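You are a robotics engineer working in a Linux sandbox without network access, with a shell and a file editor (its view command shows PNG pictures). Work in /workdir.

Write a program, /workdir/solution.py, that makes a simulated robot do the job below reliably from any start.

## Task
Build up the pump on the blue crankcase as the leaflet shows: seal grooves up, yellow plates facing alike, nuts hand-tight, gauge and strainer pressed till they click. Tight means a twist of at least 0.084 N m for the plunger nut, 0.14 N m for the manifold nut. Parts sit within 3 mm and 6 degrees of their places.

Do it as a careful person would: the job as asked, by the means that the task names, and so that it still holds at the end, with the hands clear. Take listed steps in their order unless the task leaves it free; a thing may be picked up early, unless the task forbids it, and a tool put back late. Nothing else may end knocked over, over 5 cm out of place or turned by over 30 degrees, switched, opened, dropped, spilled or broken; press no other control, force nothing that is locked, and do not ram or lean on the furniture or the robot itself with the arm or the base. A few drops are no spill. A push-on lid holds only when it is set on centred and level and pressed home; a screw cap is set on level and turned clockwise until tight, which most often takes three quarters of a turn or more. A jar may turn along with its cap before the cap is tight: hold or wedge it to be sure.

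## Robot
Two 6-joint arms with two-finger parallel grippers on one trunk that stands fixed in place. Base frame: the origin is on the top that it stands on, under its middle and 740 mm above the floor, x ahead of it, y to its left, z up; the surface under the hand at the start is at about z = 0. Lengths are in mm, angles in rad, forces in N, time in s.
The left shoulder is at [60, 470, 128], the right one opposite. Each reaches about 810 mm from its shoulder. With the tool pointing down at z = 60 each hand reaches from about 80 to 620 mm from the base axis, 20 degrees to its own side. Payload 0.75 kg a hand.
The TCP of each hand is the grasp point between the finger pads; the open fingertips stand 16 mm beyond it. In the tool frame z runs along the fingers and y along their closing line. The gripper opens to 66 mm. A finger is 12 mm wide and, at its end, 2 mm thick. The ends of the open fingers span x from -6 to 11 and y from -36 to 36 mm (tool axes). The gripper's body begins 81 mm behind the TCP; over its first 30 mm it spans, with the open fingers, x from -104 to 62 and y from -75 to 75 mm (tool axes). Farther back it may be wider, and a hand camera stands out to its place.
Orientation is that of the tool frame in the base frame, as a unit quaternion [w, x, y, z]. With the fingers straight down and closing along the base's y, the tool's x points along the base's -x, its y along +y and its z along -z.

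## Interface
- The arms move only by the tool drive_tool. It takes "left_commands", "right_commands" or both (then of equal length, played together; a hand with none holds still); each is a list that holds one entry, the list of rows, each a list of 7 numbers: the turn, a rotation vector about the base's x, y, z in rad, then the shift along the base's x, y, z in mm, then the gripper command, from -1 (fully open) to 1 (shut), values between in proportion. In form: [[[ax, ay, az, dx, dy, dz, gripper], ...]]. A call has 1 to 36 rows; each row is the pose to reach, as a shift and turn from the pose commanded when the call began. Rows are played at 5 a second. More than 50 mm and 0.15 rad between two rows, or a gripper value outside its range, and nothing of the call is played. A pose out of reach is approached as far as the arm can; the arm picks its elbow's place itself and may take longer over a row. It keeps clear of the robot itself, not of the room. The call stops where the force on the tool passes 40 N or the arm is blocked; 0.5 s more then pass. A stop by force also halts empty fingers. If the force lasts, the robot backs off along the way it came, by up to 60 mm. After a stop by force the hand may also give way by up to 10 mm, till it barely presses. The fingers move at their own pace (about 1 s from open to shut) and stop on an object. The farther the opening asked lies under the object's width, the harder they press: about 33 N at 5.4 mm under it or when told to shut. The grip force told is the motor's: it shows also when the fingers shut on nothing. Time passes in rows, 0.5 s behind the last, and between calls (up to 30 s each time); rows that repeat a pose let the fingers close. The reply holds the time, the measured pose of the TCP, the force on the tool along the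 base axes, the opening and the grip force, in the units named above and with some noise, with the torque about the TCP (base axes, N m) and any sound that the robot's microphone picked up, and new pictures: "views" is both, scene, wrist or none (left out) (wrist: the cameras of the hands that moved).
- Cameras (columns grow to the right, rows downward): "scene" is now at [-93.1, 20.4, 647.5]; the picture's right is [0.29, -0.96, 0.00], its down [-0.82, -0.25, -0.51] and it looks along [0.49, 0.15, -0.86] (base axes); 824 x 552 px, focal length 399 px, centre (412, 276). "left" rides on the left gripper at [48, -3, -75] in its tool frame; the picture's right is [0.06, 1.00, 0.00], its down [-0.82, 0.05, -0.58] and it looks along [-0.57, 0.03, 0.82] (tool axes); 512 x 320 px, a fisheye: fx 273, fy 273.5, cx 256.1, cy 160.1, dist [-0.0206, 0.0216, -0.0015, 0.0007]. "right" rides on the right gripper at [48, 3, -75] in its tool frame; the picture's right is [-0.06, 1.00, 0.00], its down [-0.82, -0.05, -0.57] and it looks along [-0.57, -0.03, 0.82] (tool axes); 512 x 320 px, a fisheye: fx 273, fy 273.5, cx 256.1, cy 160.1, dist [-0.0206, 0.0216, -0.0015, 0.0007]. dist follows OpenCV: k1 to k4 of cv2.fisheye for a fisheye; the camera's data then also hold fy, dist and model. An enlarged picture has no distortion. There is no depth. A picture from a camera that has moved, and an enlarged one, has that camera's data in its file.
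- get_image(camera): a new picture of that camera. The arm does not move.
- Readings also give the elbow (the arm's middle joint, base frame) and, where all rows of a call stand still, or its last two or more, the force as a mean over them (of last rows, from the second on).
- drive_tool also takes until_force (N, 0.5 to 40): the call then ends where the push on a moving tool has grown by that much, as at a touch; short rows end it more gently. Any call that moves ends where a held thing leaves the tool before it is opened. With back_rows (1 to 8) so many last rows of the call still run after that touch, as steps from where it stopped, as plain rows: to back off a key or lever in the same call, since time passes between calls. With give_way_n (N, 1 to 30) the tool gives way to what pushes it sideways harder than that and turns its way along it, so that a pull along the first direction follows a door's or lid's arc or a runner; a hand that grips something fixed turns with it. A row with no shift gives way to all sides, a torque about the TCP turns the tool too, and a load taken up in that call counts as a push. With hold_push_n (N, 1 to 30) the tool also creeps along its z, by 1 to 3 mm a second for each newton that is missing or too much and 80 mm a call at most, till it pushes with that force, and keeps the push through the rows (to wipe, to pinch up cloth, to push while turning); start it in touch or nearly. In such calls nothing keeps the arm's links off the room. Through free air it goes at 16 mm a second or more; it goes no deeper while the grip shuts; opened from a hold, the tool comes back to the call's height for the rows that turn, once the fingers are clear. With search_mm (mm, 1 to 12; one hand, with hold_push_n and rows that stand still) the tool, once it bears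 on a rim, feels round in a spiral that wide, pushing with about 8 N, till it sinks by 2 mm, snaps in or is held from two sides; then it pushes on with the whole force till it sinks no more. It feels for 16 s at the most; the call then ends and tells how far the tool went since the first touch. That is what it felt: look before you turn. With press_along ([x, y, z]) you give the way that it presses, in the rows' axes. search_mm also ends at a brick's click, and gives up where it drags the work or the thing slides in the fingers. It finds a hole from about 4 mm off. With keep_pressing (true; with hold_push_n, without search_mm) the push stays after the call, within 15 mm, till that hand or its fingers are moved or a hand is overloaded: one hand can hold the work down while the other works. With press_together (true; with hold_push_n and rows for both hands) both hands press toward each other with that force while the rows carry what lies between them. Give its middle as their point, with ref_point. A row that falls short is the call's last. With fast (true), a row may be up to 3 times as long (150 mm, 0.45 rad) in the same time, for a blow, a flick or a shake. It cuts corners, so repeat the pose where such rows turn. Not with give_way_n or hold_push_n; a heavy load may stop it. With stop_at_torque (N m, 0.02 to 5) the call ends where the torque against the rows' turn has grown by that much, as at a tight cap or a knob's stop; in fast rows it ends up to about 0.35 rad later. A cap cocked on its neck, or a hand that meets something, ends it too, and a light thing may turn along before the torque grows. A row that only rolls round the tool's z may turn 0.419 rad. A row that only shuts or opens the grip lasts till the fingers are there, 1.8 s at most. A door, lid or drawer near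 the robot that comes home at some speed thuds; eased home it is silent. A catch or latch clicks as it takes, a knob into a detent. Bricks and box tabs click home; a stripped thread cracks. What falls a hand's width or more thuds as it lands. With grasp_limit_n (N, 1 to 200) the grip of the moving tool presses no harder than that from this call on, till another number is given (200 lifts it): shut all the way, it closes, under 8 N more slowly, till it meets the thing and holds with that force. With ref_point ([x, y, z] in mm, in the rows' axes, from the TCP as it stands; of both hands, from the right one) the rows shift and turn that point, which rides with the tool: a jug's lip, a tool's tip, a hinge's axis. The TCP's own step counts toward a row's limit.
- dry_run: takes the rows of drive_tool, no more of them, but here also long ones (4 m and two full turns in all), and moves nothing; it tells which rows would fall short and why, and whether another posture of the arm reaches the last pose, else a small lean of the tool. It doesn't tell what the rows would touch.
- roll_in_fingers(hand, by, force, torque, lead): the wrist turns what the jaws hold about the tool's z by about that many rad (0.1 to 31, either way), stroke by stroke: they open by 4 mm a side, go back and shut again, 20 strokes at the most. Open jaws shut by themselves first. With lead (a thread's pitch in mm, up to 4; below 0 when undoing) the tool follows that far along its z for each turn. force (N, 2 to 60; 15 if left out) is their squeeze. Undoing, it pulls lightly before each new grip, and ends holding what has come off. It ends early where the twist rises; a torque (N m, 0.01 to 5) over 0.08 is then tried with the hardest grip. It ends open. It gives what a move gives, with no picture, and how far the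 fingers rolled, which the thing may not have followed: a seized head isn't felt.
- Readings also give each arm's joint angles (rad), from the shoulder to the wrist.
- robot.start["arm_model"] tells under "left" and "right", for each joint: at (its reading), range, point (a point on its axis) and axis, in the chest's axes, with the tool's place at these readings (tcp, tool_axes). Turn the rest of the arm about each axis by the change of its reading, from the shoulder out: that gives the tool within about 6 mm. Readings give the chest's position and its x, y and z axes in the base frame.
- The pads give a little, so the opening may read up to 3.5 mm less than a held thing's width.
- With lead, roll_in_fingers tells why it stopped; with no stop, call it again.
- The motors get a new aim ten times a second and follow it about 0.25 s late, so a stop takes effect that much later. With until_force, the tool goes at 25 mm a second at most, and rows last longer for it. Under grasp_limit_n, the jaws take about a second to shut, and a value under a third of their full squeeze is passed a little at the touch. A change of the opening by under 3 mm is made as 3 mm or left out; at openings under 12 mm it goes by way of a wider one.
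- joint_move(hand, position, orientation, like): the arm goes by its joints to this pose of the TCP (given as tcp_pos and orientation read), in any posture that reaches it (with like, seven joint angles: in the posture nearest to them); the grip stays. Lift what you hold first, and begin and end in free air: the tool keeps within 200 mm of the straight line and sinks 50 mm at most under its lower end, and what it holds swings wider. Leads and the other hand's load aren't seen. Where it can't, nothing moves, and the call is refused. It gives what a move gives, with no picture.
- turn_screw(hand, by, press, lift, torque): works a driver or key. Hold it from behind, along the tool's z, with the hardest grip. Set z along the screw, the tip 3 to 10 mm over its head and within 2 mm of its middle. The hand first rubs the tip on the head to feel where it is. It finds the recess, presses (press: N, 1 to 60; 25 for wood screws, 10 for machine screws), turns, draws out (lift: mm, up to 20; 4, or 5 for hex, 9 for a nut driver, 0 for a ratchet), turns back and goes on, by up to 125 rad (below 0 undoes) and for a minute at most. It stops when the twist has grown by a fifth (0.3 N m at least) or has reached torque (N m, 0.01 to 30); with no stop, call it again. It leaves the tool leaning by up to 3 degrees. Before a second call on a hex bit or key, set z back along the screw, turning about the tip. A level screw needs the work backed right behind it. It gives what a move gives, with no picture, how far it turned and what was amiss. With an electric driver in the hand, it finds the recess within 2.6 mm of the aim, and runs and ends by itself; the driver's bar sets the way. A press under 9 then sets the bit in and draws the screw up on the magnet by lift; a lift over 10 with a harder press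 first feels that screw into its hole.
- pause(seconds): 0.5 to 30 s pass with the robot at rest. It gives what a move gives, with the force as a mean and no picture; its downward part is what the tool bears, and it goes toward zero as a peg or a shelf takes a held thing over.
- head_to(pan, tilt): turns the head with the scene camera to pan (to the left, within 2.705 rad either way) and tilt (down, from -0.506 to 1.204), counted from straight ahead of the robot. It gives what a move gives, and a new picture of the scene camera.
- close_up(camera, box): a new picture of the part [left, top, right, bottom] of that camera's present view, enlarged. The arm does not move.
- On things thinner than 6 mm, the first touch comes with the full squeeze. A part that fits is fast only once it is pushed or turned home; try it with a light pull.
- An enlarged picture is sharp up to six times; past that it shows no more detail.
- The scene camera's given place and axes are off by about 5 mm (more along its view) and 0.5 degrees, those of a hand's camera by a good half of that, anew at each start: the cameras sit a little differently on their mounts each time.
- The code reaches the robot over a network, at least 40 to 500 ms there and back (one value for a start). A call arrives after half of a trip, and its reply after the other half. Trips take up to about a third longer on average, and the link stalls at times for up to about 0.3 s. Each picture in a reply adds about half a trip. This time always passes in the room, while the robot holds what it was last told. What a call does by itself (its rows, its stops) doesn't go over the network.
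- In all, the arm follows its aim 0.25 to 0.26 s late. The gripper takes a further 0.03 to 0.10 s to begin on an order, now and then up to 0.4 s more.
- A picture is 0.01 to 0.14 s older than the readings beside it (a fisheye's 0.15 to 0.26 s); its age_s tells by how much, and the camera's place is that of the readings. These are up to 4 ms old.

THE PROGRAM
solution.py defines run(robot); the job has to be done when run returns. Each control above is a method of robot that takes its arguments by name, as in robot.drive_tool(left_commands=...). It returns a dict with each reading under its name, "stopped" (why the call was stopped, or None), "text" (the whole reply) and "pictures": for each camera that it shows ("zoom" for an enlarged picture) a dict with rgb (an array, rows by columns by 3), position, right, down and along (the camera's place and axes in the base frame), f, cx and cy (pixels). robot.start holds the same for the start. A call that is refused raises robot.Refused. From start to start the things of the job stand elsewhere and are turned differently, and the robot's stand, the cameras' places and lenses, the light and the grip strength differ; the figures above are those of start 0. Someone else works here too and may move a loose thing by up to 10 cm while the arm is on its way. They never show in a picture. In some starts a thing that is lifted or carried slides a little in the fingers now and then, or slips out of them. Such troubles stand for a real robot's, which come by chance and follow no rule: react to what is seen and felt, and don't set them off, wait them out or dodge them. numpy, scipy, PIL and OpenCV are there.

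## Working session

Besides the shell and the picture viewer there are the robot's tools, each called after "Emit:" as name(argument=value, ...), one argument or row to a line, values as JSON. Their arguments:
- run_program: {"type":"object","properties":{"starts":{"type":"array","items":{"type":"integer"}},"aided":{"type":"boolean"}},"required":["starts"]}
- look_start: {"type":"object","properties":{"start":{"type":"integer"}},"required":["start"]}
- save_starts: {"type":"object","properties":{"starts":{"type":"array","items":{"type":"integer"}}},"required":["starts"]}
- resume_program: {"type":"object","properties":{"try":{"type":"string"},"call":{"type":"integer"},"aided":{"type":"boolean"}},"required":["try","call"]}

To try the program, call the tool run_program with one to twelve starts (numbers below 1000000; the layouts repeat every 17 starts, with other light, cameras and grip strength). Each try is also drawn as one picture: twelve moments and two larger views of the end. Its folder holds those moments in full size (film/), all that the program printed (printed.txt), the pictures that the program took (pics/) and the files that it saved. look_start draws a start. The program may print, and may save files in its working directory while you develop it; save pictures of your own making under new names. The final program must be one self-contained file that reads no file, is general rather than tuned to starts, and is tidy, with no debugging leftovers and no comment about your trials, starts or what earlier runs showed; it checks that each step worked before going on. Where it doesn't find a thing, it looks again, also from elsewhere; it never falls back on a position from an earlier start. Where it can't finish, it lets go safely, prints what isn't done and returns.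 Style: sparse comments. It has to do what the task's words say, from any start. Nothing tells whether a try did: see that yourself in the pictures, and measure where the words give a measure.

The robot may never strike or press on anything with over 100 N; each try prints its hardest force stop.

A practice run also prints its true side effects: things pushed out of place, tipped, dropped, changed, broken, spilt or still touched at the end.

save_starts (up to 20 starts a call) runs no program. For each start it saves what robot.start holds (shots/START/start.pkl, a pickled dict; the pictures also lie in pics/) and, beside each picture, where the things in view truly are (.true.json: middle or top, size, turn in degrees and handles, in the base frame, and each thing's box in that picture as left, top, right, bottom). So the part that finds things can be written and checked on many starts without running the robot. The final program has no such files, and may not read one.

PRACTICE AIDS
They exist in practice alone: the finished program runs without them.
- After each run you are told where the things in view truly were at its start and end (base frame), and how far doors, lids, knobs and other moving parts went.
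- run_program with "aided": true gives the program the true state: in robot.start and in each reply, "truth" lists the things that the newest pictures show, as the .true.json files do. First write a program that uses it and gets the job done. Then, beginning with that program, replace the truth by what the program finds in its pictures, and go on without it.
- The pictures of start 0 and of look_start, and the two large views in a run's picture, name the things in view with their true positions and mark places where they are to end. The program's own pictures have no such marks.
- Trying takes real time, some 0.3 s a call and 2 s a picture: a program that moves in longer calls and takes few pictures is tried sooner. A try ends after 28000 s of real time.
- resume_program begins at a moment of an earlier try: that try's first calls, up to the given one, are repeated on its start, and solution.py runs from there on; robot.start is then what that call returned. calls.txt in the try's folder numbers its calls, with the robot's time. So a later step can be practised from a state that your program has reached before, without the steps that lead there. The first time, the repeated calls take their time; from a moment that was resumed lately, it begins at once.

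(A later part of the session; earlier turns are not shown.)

```bash
cd /workdir && cat dev/p3_arm.py
```

```text
# ---------------------------------------------------------------- arms

UPPER_ARM, ELBOW_OFFSET, FOREARM, HAND = 305.85, 0.19596, 300.0, 199.8
JOINT_LOW = vec(-3.0, -1.75, 0.5, -2.6, 0.25, -2.93)
JOINT_HIGH = vec(3.0, 1.17, 3.0, 2.6, 2.12, 2.93)
JOINT_STIFFNESS = vec(50, 135, 170, 65, 80, 17) * 1000   # N mm / rad
JOINT_STICTION = vec(5.5, 9.5, 6, 1.9, 2.3, 5) / 1000    # how far a joint trails its aim
JOINT_JITTER = vec(2.2, 2.5, 2.5, 1.2, 1.5, 2) / 1000    # the scatter that moving a joint adds
TIP = 16.0
WIDEST = 66.0
SHORT, SLIPPED, FIRM = "out of reach", "left the tool", "tight"   # why a move ends
# One finger's cross-sections from tip to root: z, x from, x to, y from, y to (y outward from its pad).
FINGER = ((16.2, -1.5, 8.5, 0, 2.5), (-17, -13.5, 15.5, 3, 17), (-31, -18, 19, 4, 22), (-48, -25, 29, 6, 27), (-67, -25, 29, 6, 27))


def grip_for(width):
    return np.clip(1 - 2 * width / WIDEST, -1, 1)


def finger_corners(width, side, sections):
    return np.array([(x, side * (width / 2 + y), z) for z, x0, x1, y0, y1 in sections for x in (x0, x1) for y in (y0, y1)])


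def box_points(low, high, gap=6):
    axes = [np.linspace(a, b, int(np.ceil((b - a) / gap)) + 1) for a, b in zip(low, high)]
    grid = np.stack(np.meshgrid(*axes), -1).reshape(-1, 3)
    return grid[((grid == low) | (grid == high)).any(1)]


def finger_points(width, gap=4):
    points = []
    for z in np.arange(TIP, -67, -gap):
        x0, x1, y0, y1 = (np.interp(-z, [-s[0] for s in FINGER], [s[k] for s in FINGER]) for k in (1, 2, 3, 4))
        points += [(x, side * (width / 2 + y), z) for side in (-1, 1) for x in np.linspace(x0, x1, 5) for y in (y0, y1)]
    return np.array(points)


# The rail, the body, the camera, the bracket opposite it, and the wrist.
HAND_POINTS = np.vstack([
    box_points((-16, -75, -95), (21, 75, -67)), box_points((-32, -40, -110), (32, 40, -67), 9),
    box_points((30, -12, -100), (63, 12, -70)), box_points((-104, -26, -135), (-32, 26, -83), 9),
    box_points((-40, -40, -230), (40, 40, -110), 20)])
# What the robot keeps away from the foot of its arm.
HAND_BODY = np.vstack([box_points((-30, -75, -95), (30, 75, -67), 30), box_points((-10, -30, -60), (10, 30, TIP), 40)])


def finger_edges(width):
    shape = Shape()
    for side in (-1, 1):
        def at(x, y, z):
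            return x, side * (width / 2 + y), z
        shape.line(at(8.7, 2.93, 14.57), at(12.46, 11.01, -4), 1.0)
        shape.line(at(7.8, -0.08, 16.18), at(-0.6, -0.1, 16.18), 0.7)
        shape.line(at(-1.6, -0.05, 15.4), at(-8.63, 1.92, -4), 1.0)
    return shape


class Arm:
    """One arm: its kinematics, their calibration by the hand camera, and moves that allow for stiction."""

    def __init__(self, link, name):
        self.link, self.name = link, name
        self.sign = -1 if name == "left" else 1
        self.shoulder = vec(60, -470 * self.sign, 128)
        s = -self.sign
        axes = np.array([[0.0594 * s, 0.9982, 0.0009 * s], [-0.8168, 0.0491 * s, -0.5748], [-0.5738, 0.0334 * s, 0.8183]])
        self.mount = picture_pose(dict(position=(47.55, -2.82 * s, -74.97), right=axes[0], down=axes[1], along=axes[2]))
        self.lens = link.robot.start["pictures"][name]
        # Joint zeros, joint flex, camera mount (shift, turn), shoulder place.
        self.errors = np.zeros(19)
        self.doubt = np.diag(np.r_[[0.025] * 6, [0.003] * 2, [0.006] * 2, [2.5] * 3, [0.005] * 3, 6, 6, 3] ** 2)
        self.grip = -1.0
        self.read()
        self.aim = self.q.copy()

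    # Kinematics as the readings have them.

    def forward(self, q):
        swing = rot_z(self.sign * q[0])
        forearm = swing @ rot_y(q[1] + q[2])
        R = forearm @ rot_z(self.sign * q[3]) @ rot_y(q[4]) @ rot_z(self.sign * q[5])
        wrist = self.shoulder + swing @ rot_y(q[1] + ELBOW_OFFSET)[:, 2] * UPPER_ARM + forearm[:, 2] * FOREARM
        return frame(wrist + R[:, 2] * HAND, R)

    def inverse(self, T):
        """Joint angles for a pose; out of reach, those of the stretched arm."""
        w = T[:3, 3] - T[:3, 2] * HAND - self.shoulder
        bend = np.arccos(np.clip((w @ w - UPPER_ARM ** 2 - FOREARM ** 2) / (2 * UPPER_ARM * FOREARM), -1, 1))
        lean = np.arctan2(np.hypot(w[0], w[1]), w[2])
        lean -= np.arctan2(FOREARM * np.sin(bend), UPPER_ARM + FOREARM * np.cos(bend))
        swing = np.arctan2(w[1], w[0])
        M = (rot_z(swing) @ rot_y(lean + bend)).T @ T[:3, :3]
        return vec(self.sign * swing, lean - ELBOW_OFFSET, bend + ELBOW_OFFSET, self.sign * np.arctan2(M[1, 2], M[0, 2]),
                   np.arccos(np.clip(M[2, 2], -1, 1)), self.sign * np.arctan2(M[2, 1], -M[2, 0]))

    def jacobian(self, q):
        T = self.forward(q)
        moved = [self.forward(q + 1e-5 * e) for e in np.eye(6)]
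        return np.array([np.r_[M[:3, 3] - T[:3, 3], turn_of(M[:3, :3] @ T[:3, :3].T)] for M in moved]).T / 1e-5

    # Kinematics with the errors found so far.

    def slip(self, q, errors):
        forearm = rot_y(q[1] + q[2])
        wrist = forearm @ rot_z(self.sign * q[3])
        moment = np.cross((wrist @ rot_y(q[4]))[:, 2], -0.9 * UP)
        elbow = moment[1] + 4.7 * np.sin(q[1] + q[2])
        load = vec(elbow + 8.2 * np.sin(q[1] + ELBOW_OFFSET), elbow, self.sign * moment @ forearm[:, 2], moment @ wrist[:, 1])
        return errors[:6] + np.r_[0, errors[6:10] * load, 0]

    def tool(self, q=None, errors=None):
        q, errors = self.q if q is None else q, self.errors if errors is None else errors
        return shifted(self.forward(q + self.slip(q, errors)), errors[16:])

    def camera(self, q=None, errors=None):
        errors = self.errors if errors is None else errors
        return self.tool(q, errors) @ shifted(self.mount, errors[10:13]) @ frame(R=turn(errors[13:16]))

    def joints(self, T):
        q = self.inverse(shifted(T, -self.errors[16:]))
        return q - self.slip(q - self.slip(q, self.errors), self.errors)

    def margin(self, T):
        """How far the pose is from the arm's limits, in rad; 100 mm from its own foot count as one."""
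        q = self.joints(T)
        body = carry(self.forward(q), HAND_BODY)
        from_foot = np.maximum(np.linalg.norm(body[:, :2] - self.shoulder[:2], axis=1) - 108, body[:, 2] - 170)
        return min((q - JOINT_LOW).min(), (JOINT_HIGH - q).min(), from_foot.min() / 100)

    def reaches(self, T, spare=0.0):
        return self.margin(T) > spare

    def learn(self, predict, seen, information, floor):
        """Kalman update from a thing's pose in the camera; predict gives that pose for a set of errors."""
        noise = np.linalg.inv(information + 1e-4 * np.eye(6)) + np.diag(np.array(floor, float) ** 2)
        errors = self.errors
        for _ in range(2):
            miss = nudge_of(inv(seen) @ predict(errors))
            H = np.array([nudge_of(inv(seen) @ predict(errors + 1e-5 * e)) - miss for e in np.eye(19)]).T / 1e-5
            gain = self.doubt @ H.T @ np.linalg.inv(H @ self.doubt @ H.T + noise)
            errors = self.errors + gain @ (H @ (errors - self.errors) - miss)
        self.errors, self.doubt = errors, self.doubt - gain @ H @ self.doubt

    # Readings.

    def reading(self, what):
        return self.link.reply[f"{self.name}_{what}"]

    def read(self):
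        """Joint angles, refined by the finer reading of the tool's pose."""
        q = np.delete(np.array(self.reading("joint angles"), float), 2)
        w, x, y, z = self.reading("orientation")
        T, weight = self.forward(q), vec(10, 10, 10, 1000, 1000, 1000)
        miss = np.r_[self.reading("tcp_pos") - T[:3, 3], turn_of(Rotation.from_quat([x, y, z, w]).as_matrix() @ T[:3, :3].T)]
        A = np.vstack([self.jacobian(q) * weight[:, None], 1000 * np.eye(6)])
        self.q = q + np.linalg.lstsq(A, np.r_[miss * weight, np.zeros(6)], rcond=None)[0]
        self.width = float(self.reading("gripper_width"))

    def look(self, point, radius):
        """An enlarged hand picture that holds the ball of this radius round the point, at up to 5 pixels to the mm."""
        x, y, z = carry(inv(self.camera()), point)
        off_axis = np.arctan2(np.hypot(x, y), z)
        u, v = vec(self.lens["cx"], self.lens["cy"]) + self.lens["f"] * off_axis * unit(vec(x, y))
        rows, columns = self.lens["rgb"].shape[:2]
        half = np.clip(self.lens["f"] * np.arctan2(radius, norm((x, y, z))) + max(0, -v), 42, 215)
        u, v = np.clip(u, half, columns - half), np.clip(v, 4, rows - 4)
        box = [int(u - half), int(v - 4), int(u + half), int(v + 4)]
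        picture = self.link.ask("close_up", camera=self.name, box=box)["pictures"]["zoom"]
        q = self.inverse(picture_pose(picture) @ inv(self.mount))
        view = View(picture, self.camera(q), min(1, 5 * norm((x, y, z)) / picture["f"]))
        view.q, view.tool = q, self.tool(q)
        return view

    def learn_mount(self, view):
        """Learns where the camera sits from the empty fingers in its picture."""
        sight, spread = unit(carry(view.tool, TIP * UP) - view.eye), (3, 3, 3, 0.004, 0.004, 0.004)
        fits = [view.locate(finger_edges(self.width), shifted(view.tool, far * sight), 11, spread) for far in (0, -4, 4, -8, 8)]
        fit = max(fits, key=lambda fit: fit.count)
        if fit.share > 0.85:
            self.learn(lambda errors: inv(self.camera(view.q, errors)) @ self.tool(view.q, errors),
                       inv(view.pose) @ fit.pose, fit.information, (0.3, 0.3, 0.3, 0.01, 0.01, 0.01))

    def mask_fingers(self, view, width=None):
        for side in (-1, 1):
            for k in range(3):
                corners = finger_corners(self.width if width is None else width, side, FINGER[k:k + 2])
                view.cover(carry(view.tool, corners), margin=int(3 + view.f / 150))

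    # Motion.

    def play(self, aims, grips=None, **options):
        """Plays joint aims as rows of drive_tool. Returns why it was stopped, if it was."""
        grips, shortfalls = [self.grip] * len(aims) if grips is None else grips, 0
        while aims and shortfalls < 8:
            start, rows = self.forward(self.aim), []
            for aim, grip in zip(aims[:36], grips):
                T = self.forward(aim)
                w = turn_of(T[:3, :3] @ start[:3, :3].T)
                rows.append([*map(float, w), *map(float, T[:3, 3] - start[:3, 3]), float(grip)])
                if norm(w) > 2.8:
                    break
            self.link.call("drive_tool", **{f"{self.name}_commands": [rows]}, views="none", **options)
            short = re.search(SHORT + r".*?row (\d+)", self.link.reply.get("text", ""))
            played = int(np.clip(int(short[1]), 1, len(rows))) if short else len(rows)
            self.aim, self.grip = aims[played - 1], grips[played - 1]
            aims, grips = aims[played:], grips[played:]
            if self.link.reply.get("stopped"):
                self.aim = self.q.copy()
                return self.link.reply["stopped"]
            if short:
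                self.aim, shortfalls = self.q.copy(), shortfalls + 1
                bridge = self.spaced(aims[:1])[:-1]
                aims, grips = bridge + aims, [self.grip] * len(bridge) + grips
        return SHORT if shortfalls else None

    def bearing(self, point):
        return float(np.arctan2(point[1] - self.shoulder[1], point[0] - self.shoulder[0]))

    def leant(self, T, spare=0.05):
        """The pose, with the hand leant toward the shoulder as far as it takes to reach it; else None."""
        axis = rot_z(self.bearing(T[:3, 3]))[:, 1]
        for lean in np.arange(0, 1.2, 0.06):
            for sign in (-1, 1):
                pose = frame(T[:3, 3], turn(sign * lean * axis) @ T[:3, :3])
                if self.reaches(pose, spare):
                    return pose
        return None

    def path(self, start, goal, pace):
        """Joint angles along an arc round the shoulder; the wrist rolls the way its joint allows."""
        first, last = self.joints(start), self.joints(goal)
        ways = [self.bearing(T[:3, 3]) for T in (start, goal)]
        a, b = (frame(R=rot_z(-way)) @ shifted(T, -self.shoulder) for way, T in zip(ways, (start, goal)))
        swing = turn_of(turn_onto(a[:3, 2], b[:3, 2]))
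        count = max(norm(goal[:3, 3] - start[:3, 3]) / pace, np.abs(last - first).max() / 0.1, 1)
        count = int(np.ceil(1.3 * count + 1 if pace > 10 else count))
        shares = np.arange(1, count + 1) / count
        path = []
        for t in shares - (pace > 10) * 0.6 * np.sin(2 * np.pi * shares) / (2 * np.pi):
            T = frame(a[:3, 3] + t * (b[:3, 3] - a[:3, 3]), turn(t * swing) @ a[:3, :3])
            T = frame(self.shoulder, rot_z(ways[0] + t * (ways[1] - ways[0]))) @ T
            leant = self.leant(T, 0.0) if self.joints(T)[2] < JOINT_LOW[2] else None
            q = self.joints(T if leant is None else leant)
            path.append(np.r_[q[:5], first[5] + t * (last[5] - first[5])])
        return path

    def spaced(self, aims):
        """Adds rows in between wherever two aims lie too far apart for one row."""
        out, last = [], self.aim
        for aim in aims:
            for count in itertools.count(int(np.abs(aim - last).max() / 0.2) + 1):
                rows = np.linspace(last, aim, count + 1)
                steps = [nudge_of(inv(self.forward(a)) @ self.forward(b)) for a, b in zip(rows, rows[1:])]
                if all(norm(step[:3]) < 46 and norm(step[3:]) < 0.138 for step in steps):
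                    break
            out, last = out + list(rows[1:]), aim
        return out

    def move(self, *goals, pace=32.0, rest=0, free=True):
        """Moves through poses. With free, nothing should be touched."""
        path, start = [], self.tool()
        for goal in goals:
            path += self.path(start, goal, pace)
            start = goal
        self.follow(path, rest, free)

    def follow(self, path, rest, free, width=None):
        """Leads each joint along the path by as much as it lags. With width, the fingers first open to that."""
        aims, way, before, last = [], np.zeros(6), self.q.copy(), self.q.copy()
        for q, ahead in zip(path, path[2:] + path[-1:] * 2):
            moving = np.abs(ahead - last) > 0.0015
            way, last = np.where(moving, np.sign(ahead - last), way), np.where(moving, q, last)
            aims.append(q + way * JOINT_STICTION)
        aims = [self.aim] * (width is not None) + self.spaced(aims) + aims[-1:] * rest
        stopped = self.play(aims, None if width is None else [grip_for(width)] * len(aims))
        if stopped and stopped != SHORT and free:
            raise Trouble(f"the {self.name} arm was {stopped}")
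        if stopped and free and norm(self.miss(self.tool(path[-1]), 0 * UP)[:3]) > 20:
            raise Trouble(f"the {self.name} arm falls short")
        if free and not stopped:
            self.learn_lag(before, way, np.abs(path[-1] - before) > 0.03)

    def learn_lag(self, before, way, slid=False):
        """Puts each joint's aim where its lag shows it to be: the true aim can't be read."""
        slid = slid | ((self.q - before) * way > 0.0012)
        error = self.q + way * JOINT_STICTION - self.aim
        trailing = self.aim + np.where(np.abs(error) > 0.006, 0.85, 0.4) * error
        stuck = np.clip(self.aim, self.q - 0.75 * JOINT_STICTION, self.q + 0.75 * JOINT_STICTION)
        self.aim = np.where(slid, trailing, stuck)

    def miss(self, goal, point):
        """The shift of a point of the tool, and the turn, that are left to the goal."""
        T = self.tool()
        return np.r_[carry(goal, point) - carry(T, point), turn_of(goal[:3, :3] @ T[:3, :3].T)]

    def lever(self, point):
        J = self.jacobian(self.q)
        J[:3] += np.cross(J[3:].T, self.tool()[:3, :3] @ point).T
        return J

    def inch(self, goal, point, leeway, free=True):
        """A small step toward the goal, by those joints that make it with the least jitter."""
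        leeway = leeway * (1, 1, 0.8, 0.6, 0.6, 0.6)
        J, miss = self.lever(point) / leeway[:, None], self.miss(goal, point) / leeway
        best, least = None, np.inf
        for chosen in list(itertools.product((0, 1), repeat=6))[1:]:
            step = np.linalg.lstsq(J * chosen, miss, rcond=None)[0] * chosen
            cost = norm(J @ step - miss) ** 2 + norm(J * chosen * JOINT_JITTER) ** 2
            if cost < least:
                best, least = step, cost
        before, way = self.q.copy(), np.sign(best)
        stopped = self.play(self.spaced([self.q + best + way * JOINT_STICTION]) + [self.q + best + way * JOINT_STICTION])
        if free and not stopped:
            self.learn_lag(before, way)
        return stopped

    def settle(self, goal, point, leeway, tries=8):
        """Inches till a point of the tool is within the leeway: level, in height, in tilt and in yaw."""
        leeway = np.repeat(leeway, (2, 1, 2, 1))
        for k in range(tries + 1):
            miss = self.miss(goal, point) / leeway
            if max(norm(miss[:2]), abs(miss[2]), norm(miss[3:5]), abs(miss[5])) < 1 + 0.12 * max(0, k - 2):
                say("    settled", k, miss * leeway * (1, 1, 1, 1e3, 1e3, 1e3))  #DBG
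                return True
            if k == tries or self.inch(goal, point, leeway):
                say("    NOT settled", k, miss * leeway * (1, 1, 1, 1e3, 1e3, 1e3))  #DBG
                return False

    def lower(self, goal, point, leeway):
        """Inches down, pushing with a few newtons at most. Returns the height left to go."""
        leeway, stalled = np.repeat(leeway, (2, 1, 2, 1)), 0
        left = -self.miss(goal, point)[2]
        while left > 0.8 and stalled < 3:
            step = min(left, 3) + 2.5 * stalled
            if self.inch(shifted(goal, (left - step) * UP), point, leeway, free=False):
                stalled = 3
            before, left = left, -self.miss(goal, point)[2]
            stalled = stalled + 1 if before - left < 0.5 else 0
            say("    lower", self.miss(goal, point)[:3], self.reading("wrist_force"))  #DBG
        return left

    def strain(self, force, point):
        """How far the aims must lead the joints for a point of the tool to push down with this force."""
        torque = self.lever(point)[2] * -force
        return torque / JOINT_STIFFNESS + np.clip(torque / JOINT_STIFFNESS, -0.5 * JOINT_STICTION, 0.5 * JOINT_STICTION)

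    def press(self, force, point):
        """Pushes down with about this force, then rests."""
        lead = self.strain(force, point)
        count = int(force / 2.5) + 1
        self.play([self.q + lead * k / count for k in range(1, count + 1)] + [self.q + lead] * 3)
        say("    press", force, self.reading("wrist_force"), self.tool()[:3, 3], self.link.clicks)  #DBG
        self.play(self.spaced([self.q.copy()]))

    def jaws(self, width, rows=1, **options):
        """Works the fingers, with the arm at rest where it is."""
        aims = self.spaced([self.q.copy()]) + [self.q.copy()] * rows
        self.play(aims, [self.grip] * (len(aims) - rows) + [grip_for(width)] * rows, **options)


class Link:
    """The robot, its latest readings, the clicks that it has heard, and its two arms."""

    def __init__(self, robot):
        self.robot, self.reply, self.clicks = robot, robot.start, 0
        self.arms = [Arm(self, "left"), Arm(self, "right")]

    def ask(self, control, **arguments):
        try:
            reply = getattr(self.robot, control)(**arguments)
        except self.robot.Refused as refusal:
            raise Trouble(f"{control} was refused: {refusal}") from refusal
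        self.clicks += any(sound in reply.get("text", "") for sound in ("click", "snap"))
        return reply

    def call(self, control, **arguments):
        self.reply = self.ask(control, **arguments)
        for arm in self.arms:
            arm.read()
```

```bash
cd /workdir && cat dev/p2_parts.py dev/p4_bench.py
```

```text
# ---------------------------------------------------------------- the pump

DECK, ROD_TOP, CROWN, STUD_TOP = 82.0, 121.4, 134.0, 146.3
RODS, STUDS = (-42.0, 0.0, 42.0), (-76.0, 76.0)


def crankcase_shape():
    """The bare crankcase: y along the row of rods, the yellow plate toward -x."""
    shape = Shape().outline(25.7, 89.6, DECK, 6).outline(50, 115, 8, 4, gap=6)
    shape.block((-25.5, -89, 0), (25.5, 89, DECK - 1.2)).block((-45, -80, 0), (45, 80, 60))
    shape.block((-10, -115, 27), (10, 0, 52)).block((-50, -115, 0), (50, 115, 8))
    for x in (-38, 38):
        shape.post(7, 8, 14, (x, -103)).post(7, 8, 14, (x, 103))
    for y in RODS:
        shape.ring(12.5, DECK, (0, y), 24).ring(3, ROD_TOP, (0, y), 10).post(3.9, DECK - 2, ROD_TOP - 2, (0, y), 8)
    for y in STUDS:
        shape.ring(3, STUD_TOP, (0, y), 10).post(3.85, DECK, STUD_TOP - 3, (0, y), 12)
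    return shape


def manifold_outline():
    """The manifold along y, with the edges that its top and its base share."""
    shape = Shape().block((-19, -62, 0), (19, 62, 52)).block((-11.4, -76, 0), (11.4, 76, 52))
    shape.block((-22, -50, 28), (22, 50, 44))
    a = (np.arange(14) + 0.5) * np.pi / 14
    for s in (-1, 1):
        shape.ring(4.4, 52, (0, 76 * s), 16).post(11.4, 0, 52, (0, 76 * s)).line((19.05 * s, -52, 52), (19.05 * s, 52, 52))
        shape.add(np.c_[11.4 * np.cos(a), s * (76 + 11.4 * np.sin(a)), 52 + 0 * a], np.c_[-np.sin(a), s * np.cos(a), 0 * a])
        for x in (-11.4, 11.4):
            shape.line((x, 65 * s, 52), (x, 76 * s, 52), 3)
    return shape


def manifold_upright():
    """As it sits on the pump: the red port toward -y."""
    shape = manifold_outline()
    for y in (-21, 21):
        shape.ring(12.4, 52, (0, y), 28).ring(5.05, 52, (0, y), 16).ring(6.4, 52, (0, y), 16)
    return shape


def manifold_upside_down():
    shape = manifold_outline()
    for y in RODS:
        shape.ring(14.2, 52, (0, y), 28)
    return shape


def manifold_on_side():
    """With its top, and the brass plugs near that, toward +x."""
    shape = Shape().block((-26, -58, 0), (26, 58, 38)).block((-26, -85, 8), (26, 85, 30))
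    for s in (-1, 1):
        shape.line((26 * s, -52, 38), (26 * s, 52, 38)).line((-26, 57 * s, 35), (26, 57 * s, 35))
        shape.line((-26, 86.5 * s, 22), (26, 86.5 * s, 22))
        for x in (-26, 26):
            shape.line((x, 62 * s, 30.4), (x, 78 * s, 30.4), 3)
    for y in RODS:
        shape.ring(8.8, 39, (10.3, y), 20)
    return shape


def turned(rings, *posts):
    shape = Shape()
    for r, z in rings:
        shape.ring(r, z, count=int(np.clip(3 * r, 12, 36)))
    for r, z0, z1, sides in posts:
        shape.post(r, z0, z1, sides=sides)
    return shape


def dome_nut(across, height, r, rise):
    return Shape().hexagon(across, 0, height).ring(r, height).dome(r, height, rise).ring(3.95, 0, count=24)


def on_side(heading, slant=0.0):
    """The axes of a part that lies with its x up."""
    return rot_z(heading) @ rot_y(np.pi / 2 - slant) @ rot_z(np.pi)


class Kind:
    """A sort of part. It is gripped across width at the height hold, with the force squeeze, by a hand that may lean.

    Its bulk is at the height middle. On its side its axis rises by one of slants."""

    def __init__(self, name, colour, shape, width, height, hold, squeeze, lean=0.4, flats=0, middle=None, slants=(0,)):
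        self.name, self.colour, self.shape, self.width, self.height = name, colour, shape, width, height
        self.hold, self.squeeze, self.lean, self.flats, self.slants = hold, squeeze, lean, flats, slants
        self.middle, self.flat_down = middle or height / 2, rot_z(np.pi / 6 * (flats == 6))
        self.size = max(height, 2 * np.abs(shape.points[:, :2]).max())
        self.hull = np.vstack([*solids(shape, np.eye(4)), shape.points[::3] * (1, 1, 0)])
        self.sort, self.then, self.poised = self, self, np.eye(4)

    def afloat(self, pose):
        return carry(pose, np.vstack([self.shape.points, UP * self.height]))[:, 2].min()

    def rested(self, spot, R):
        """Its pose on the table with these axes and its middle over the spot."""
        T = frame(spot, R) @ frame(-UP * self.middle)
        return shifted(T, -UP * self.afloat(T))

    def standing(self, spot, posture):
        spins = (0, 0.35, 0.7) if self.flats else (0,)
        return [self.rested(spot, rot_z(spin) @ rot_x(np.pi * (posture < 0))) for spin in spins]

    def lying(self, spot, headings):
        return [self.rested(spot, on_side(heading, slant) @ self.flat_down) for slant in self.slants for heading in headings]


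class Fallen(Kind):
    """The manifold as it lies after a fall. Rolled by tip about the -x edge of its foot, it drops on into the kind then."""

    def __init__(self, shape, width, height, then, tip):
        super().__init__(then.name, then.colour, shape, width, height, height - 8, then.squeeze, flats=2)
        self.sort, self.then = then.sort, then
        self.poised = frame((height / 2, 0, 0), rot_y(-tip)) @ frame((width / 2, 0, 0))


OIL_SEAL = Kind("oil seal", "black",
                turned([(12, 8.54), (9.42, 9), (5.34, 9), (7.84, 8.3), (12, 0.6), (11.6, 0), (5.2, 0), (4.1, 0)], (12, 0, 8.4, 4)),
                24, 9, 6.2, 10)
PLUNGER = Kind("ceramic plunger", "white", turned([(8, 29), (7.2, 30), (4.23, 30), (8, 0.45), (7.6, 0), (4.5, 0)], (8, 0, 29, 10)),
               16, 30, 19, 20)
PLUNGER_NUT = Kind("plunger nut", "brass", dome_nut(13, 9.3, 6.2, 3.2), 13, 12.6, 5.5, 27, lean=0, flats=6)
HOUSING = Kind("seal housing", "brass",
               turned([(14, 11.25), (13.32, 12), (8.35, 12), (14, 6.85), (14, 4), (14, 0.05), (9.4, 0)], (14, 0, 11.2, 4)),
               28, 12, 6.5, 20)
WATER_SEAL = Kind("water seal", "green",
                  turned([(12, 8.7), (11.38, 9.3), (8.9, 9.25), (8.09, 9.25), (11.9, 0.7), (8.09, 0)], (12, 0, 8.4, 4)),
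                  24, 9.3, 5.8, 3.2)
MANIFOLD = Kind("pump manifold", "steel", manifold_upright(), 40, 52, 34, 200, flats=2)
ON_SIDE = Fallen(manifold_on_side(), 52, 38, MANIFOLD, 1.08)
UPSIDE_DOWN = Fallen(manifold_upside_down(), 38, 52, ON_SIDE, 0.9)
CAP_NUT = Kind("manifold nut", "steel", dome_nut(19, 13.8, 8.9, 5.5), 19, 19.3, 6.5, 27, lean=0, flats=6)
GAUGE = Kind("gauge", "white",
             turned([(20.5, 41.05), (17.95, 41.6), (1.8, 40.1), (20.5, 37.55), (19.5, 22.5), (18, 21), (4.95, 7.45), (4.95, 6.35),
                     (4.95, 1), (3.95, 0)],
                    (19.5, 22.5, 37.3, 8), (20.5, 37.55, 40.9, 0), (18, 21, 30, 0), (7, 12.8, 22, 0), (4.95, 1, 12.3, 6)),
             40, 41.6, 32, 30, lean=0.8, middle=32, slants=(0, 0.654))
STRAINER = Kind("strainer", "blue", turned([(10.7, 12), (10.5, 33.5), (7.5, 33.5), (4.9, 0.8), (4.9, 5.4)],
                                           (11, 12.6, 33, 10), (4.9, 0, 12.4, 6)), 22, 33.5, 23, 30, lean=0.8, middle=23)
KINDS = (OIL_SEAL, PLUNGER, PLUNGER_NUT, HOUSING, WATER_SEAL, MANIFOLD, CAP_NUT, GAUGE, STRAINER)
PLUGS = (GAUGE, STRAINER)
GROOVES = {OIL_SEAL: (6.6, 10), WATER_SEAL: (8.6, 10.2)}   # the radii between which a seal's face shows its groove


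class Part:
    """A loose part; the origin of its pose is the middle of its foot. It may stand in for another in a plan."""

    def __init__(self, kind, pose, merit=1.0, instead=None):
        self.kind, self.pose, self.merit, self.instead = kind, pose, merit, instead
        self.failed, self.reversals = [], 0

    @property
    def middle(self):
        return carry(self.pose, UP * self.kind.middle)

    @property
    def posture(self):
        """1 upright, 0 on its side, -1 upside down."""
        return round(0.7 * self.pose[2, 2])

    @property
    def heading(self):
        return float(np.arctan2(self.pose[1, 2], self.pose[0, 2]))

    def level_pose(self):
        """The pose made to stand or lie exactly, unless it is that of a propped manifold."""
        if self.kind.sort is MANIFOLD and tilt_of(self.pose) > 0.08:
            return self.pose
        if self.posture:
            R = turn_onto(self.pose[:3, 2], self.posture * UP) @ self.pose[:3, :3]
        else:
            R = on_side(self.heading, min(self.kind.slants, key=lambda slant: abs(np.sin(slant) - self.pose[2, 2])))
        return frame(self.middle, R) @ frame(-UP * self.kind.middle)


class Seat:
    """A part's place on the pump: its foot at the height z, with the fingers above floor.

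    On the way down the foot meets its rod or hole at the height entry, and is surely on once it is bite lower.
    Fingertips that stand span apart press on its top."""

    def __init__(self, kind, y, z, floor, entry, bite, span=0.0):
        self.kind, self.y, self.z, self.floor, self.entry, self.bite, self.span = kind, y, z, floor, entry, bite, span
        self.pose, self.way = frame((0, y, z)), entry - z


SEATS = (*(Seat(OIL_SEAL, y, DECK - 9, DECK, ROD_TOP, 6, 19) for y in RODS),
         *(Seat(PLUNGER, y, DECK + 1, DECK, ROD_TOP, 6, 11) for y in RODS),
         *(Seat(PLUNGER_NUT, y, DECK + 31, DECK + 31, ROD_TOP, 0.5) for y in RODS),
         *(Seat(HOUSING, y, DECK, DECK, 123, 17, 20) for y in RODS),
         *(Seat(WATER_SEAL, y, DECK + 12, DECK + 12, 124, 7, 19) for y in RODS),
         Seat(MANIFOLD, 0, DECK, DECK, STUD_TOP, 8, 26),
         *(Seat(CAP_NUT, y, CROWN, CROWN, STUD_TOP, 3.5) for y in STUDS),
         Seat(STRAINER, 21, CROWN - 12, CROWN, CROWN, 3.5, 16),
         Seat(GAUGE, -21, CROWN - 12.3, CROWN, CROWN, 3.5, 26))


def unlike_wood(tints):
    red, yellow, bright = np.moveaxis(tints, -1, 0)
    return (np.abs(red) > 0.045) | (np.abs(yellow) > 0.075) | (bright < -0.42)


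def blueness(image):
    return image[..., 2] - np.maximum(image[..., 0], image[..., 1] - 0.02)


# ---------------------------------------------------------------- the bench

def robot_shape():
    shape = Shape().post(56, 0, 66)
    for x in (0, -20, -40, -60, -80):
        shape.post(32, 0, 400, (x, 0))
    for y in (-470, 470):
        shape.post(112, 0, 24, (60, y)).post(72, 0, 170, (60, y)).block((-150, y - 55, 0), (0, y + 55, 80))
    return shape


class Relief:
    """The height of what stands on each cell of the table."""
    LOW, SIZE, CELL, LAYER, CEILING = vec(-160, -800), (470, 800), 2.0, 4.0, 244.0

    def __init__(self, heights):
        self.heights, self.distances = heights, {}

    @classmethod
    def cells(cls, points):
        return np.round((points[..., :2] - cls.LOW) / cls.CELL).astype(np.int32)

    def plus(self, things):
        """With these shapes, each at its pose, standing on it too."""
        heights = self.heights.copy()
        for corners in sorted((c for shape, pose in things for c in solids(shape, pose)), key=lambda c: c[:, 2].max()):
            cv2.fillConvexPoly(heights, cv2.convexHull(self.cells(corners)), float(corners[:, 2].max()))
        return Relief(np.maximum(heights, self.heights))

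    def clearance(self, points):
        """The least level distance from these points to anything that stands higher than they are."""
        if points[:, 2].min() < 0:
            return -100.0
        columns, rows = np.clip(self.cells(points), 0, np.array(self.SIZE) - 1).T
        layers = np.clip(points[:, 2] / self.LAYER, 0, self.CEILING / self.LAYER).astype(int)
        least = np.inf
        for layer in np.unique(layers):
            if layer not in self.distances:
                free = (self.heights <= layer * self.LAYER).astype(np.uint8)
                level = cv2.distanceTransform(free, cv2.DIST_L2, 5) - cv2.distanceTransform(1 - free, cv2.DIST_L2, 3)
                self.distances[layer] = np.clip(level * self.CELL - 1, -100, 100).astype(np.int8)
            chosen = layers == layer
            least = min(least, self.distances[layer][rows[chosen], columns[chosen]].min())
        return float(least)

    def room(self, arm, T, width, headroom=0.0, load=None, floor=0.0):
        """The clearance of the hand, the forearm and the load at this pose; the fingers may come down to floor."""
        fingers = finger_points(width) if load is None else np.vstack([finger_points(width), load])
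        q = arm.joints(T)
        back = -rot_z(arm.sign * q[0]) @ rot_y(q[1] + q[2])[:, 2]
        forearm = carry(T, (0, 0, -HAND)) + np.arange(0, 150, 15)[:, None] * back - 35 * UP
        fingers = np.maximum(carry(T, fingers) - headroom * UP, (-np.inf, -np.inf, floor + self.LAYER if floor else 0))
        return self.clearance(np.vstack([fingers, np.vstack([carry(T, HAND_POINTS) - 6 * UP, forearm]) - headroom * UP]))


def without_holes(mask, largest):
    _, labels, boxes, _ = cv2.connectedComponentsWithStats(1 - cv2.morphologyEx(np.uint8(mask), cv2.MORPH_CLOSE, np.ones((3, 3))))
    return (labels == 0) | (boxes[labels, 4] < largest)


def lean_back(heights, first):
    """From this column on, what hides a long stretch of the table is a leaflet, and leans back.

    Where the front of that stretch runs steeply away, it is only the table that the leaflet hides."""
    depth = np.zeros_like(heights)
    for column in range(first, heights.shape[1]):
        depth[:, column] = (depth[:, column - 1] + Relief.CELL) * (heights[:, column] > 0)
    stretch = depth.copy()
    for column in range(heights.shape[1] - 2, first - 1, -1):
        stretch[:, column] = np.maximum(depth[:, column], stretch[:, column + 1] * (depth[:, column] > 0))
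    left, right = (np.roll(depth, rows, 0) - depth for rows in (4, -4))
    beside = left * right < -50
    return np.where(stretch > 120, np.clip(4 + 1.8 * (depth - 100 * beside), 0, heights), heights)


def plate_first(view, pose):
    """The crankcase's pose, turned round if the side that should bear the yellow plate is plain blue."""
    plate = carry(pose, [(-42, y, z) for y in range(-18, 19, 3) for z in (34, 38, 42)])
    yellow = pick_up(view.tints(), view.project(plate))[:, 1]
    return pose @ frame(R=rot_z(np.pi)) if np.mean(yellow > 0.05) < 0.1 and np.mean(yellow < -0.3) > 0.2 else pose


class Bench:
    """What the head camera knows of the table, in a frame in which the crankcase stands level at z = 0."""

    def __init__(self, link):
        self.link = link
        self.correction = np.eye(4)
        self.wide = self.pump = None

    def overview(self):
        picture = self.link.ask("get_image", camera="scene")["pictures"]["scene"]
        self.wide = View(picture, self.correction @ picture_pose(picture))
        return self.wide

    def zoom(self, point, scale):
        """An enlarged head picture round the point, with about this many pixels to the mm."""
        size = vec(*self.wide.rgb.shape[1::-1])
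        half = size / 2 * np.clip(self.wide.f / (scale * norm(point - self.wide.eye)), 1 / 6, 1)
        middle = np.clip(self.wide.project(point), half, size - half)
        box = [int(v) for v in np.r_[middle - half, middle + half]]
        picture = self.link.ask("close_up", camera="scene", box=box)["pictures"]["zoom"]
        return View(picture, self.correction @ picture_pose(picture))

    def find_crankcase(self):
        for pan in (0.12, 0.6, -0.4):
            self.link.call("head_to", pan=pan, tilt=1.0)
            view, shape = self.overview(), crankcase_shape()
            blue = view.from_above(blueness(view.image), (100, -500), (110, 250), 40, 4) > 0.02
            blue = cv2.blur(blue.astype(np.float32), (12, 40))
            row, column = np.unravel_index(blue.argmax(), blue.shape)
            guess = vec(130 + 4 * column, -500 + 4 * row, 0)
            view, spread = self.zoom(guess + 60 * UP, 2.2), (8, 8, 5, 0.007, 0.007, 0.1)
            for yaws in (np.arange(-0.2, 0.21, 0.1), np.arange(-1.6, 1.6, 0.08)):
                fits = [view.fit(shape, view.search(shape, frame(guess, rot_z(yaw)), 60), spread, reaches=(12, 8, 5, 3, 2))
                        for yaw in yaws]
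                best = max(fits, key=lambda fit: fit.count)
                if best.share > 0.55:
                    return self.level(view, plate_first(view, best.pose))
        raise Trouble("the crankcase was not found")

    def level(self, view, pose):
        self.correction = frame(view.eye, turn_onto(pose[:3, 2], UP)) @ frame(-view.eye)
        self.correction = shifted(self.correction, -UP * (self.correction @ pose)[2, 3])
        self.pump = self.correction @ pose
        self.overview()

    def map_strangers(self, things):
        """A relief of all but these things and their shadows: each cell as high as the head camera's outlines allow."""
        view = self.overview()
        table = np.zeros_like(view.open)
        corners = carry(self.pump, [(x, y, 0) for x in (-220, 200) for y in (-280, 280)])
        cv2.fillConvexPoly(table, cv2.convexHull(view.project(corners).astype(np.int32)), 1)
        tints = view.tints(table)
        taken = np.uint8(without_holes(unlike_wood(tints) | without_holes(colour_mask(tints, "steel"), 1500), 60))
        for shape, pose in things:
            for corners in solids(shape, pose):
                view.cover(corners, margin=2)
        taken *= view.open > 0
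        standing, heights = 1, 0
        for z in np.arange(0, Relief.CEILING - 4, 4.0):
            standing = standing & view.from_above(taken, Relief.LOW, Relief.SIZE, z, Relief.CELL)
            heights = heights + np.float32(4) * standing
        known = cv2.dilate(Relief(0 * heights).plus(things).heights, cv2.getStructuringElement(cv2.MORPH_ELLIPSE, (11, 11)))
        return Relief(lean_back(heights, Relief.cells(self.pump[:3, 3])[0] + 50) * (known == 0))
```

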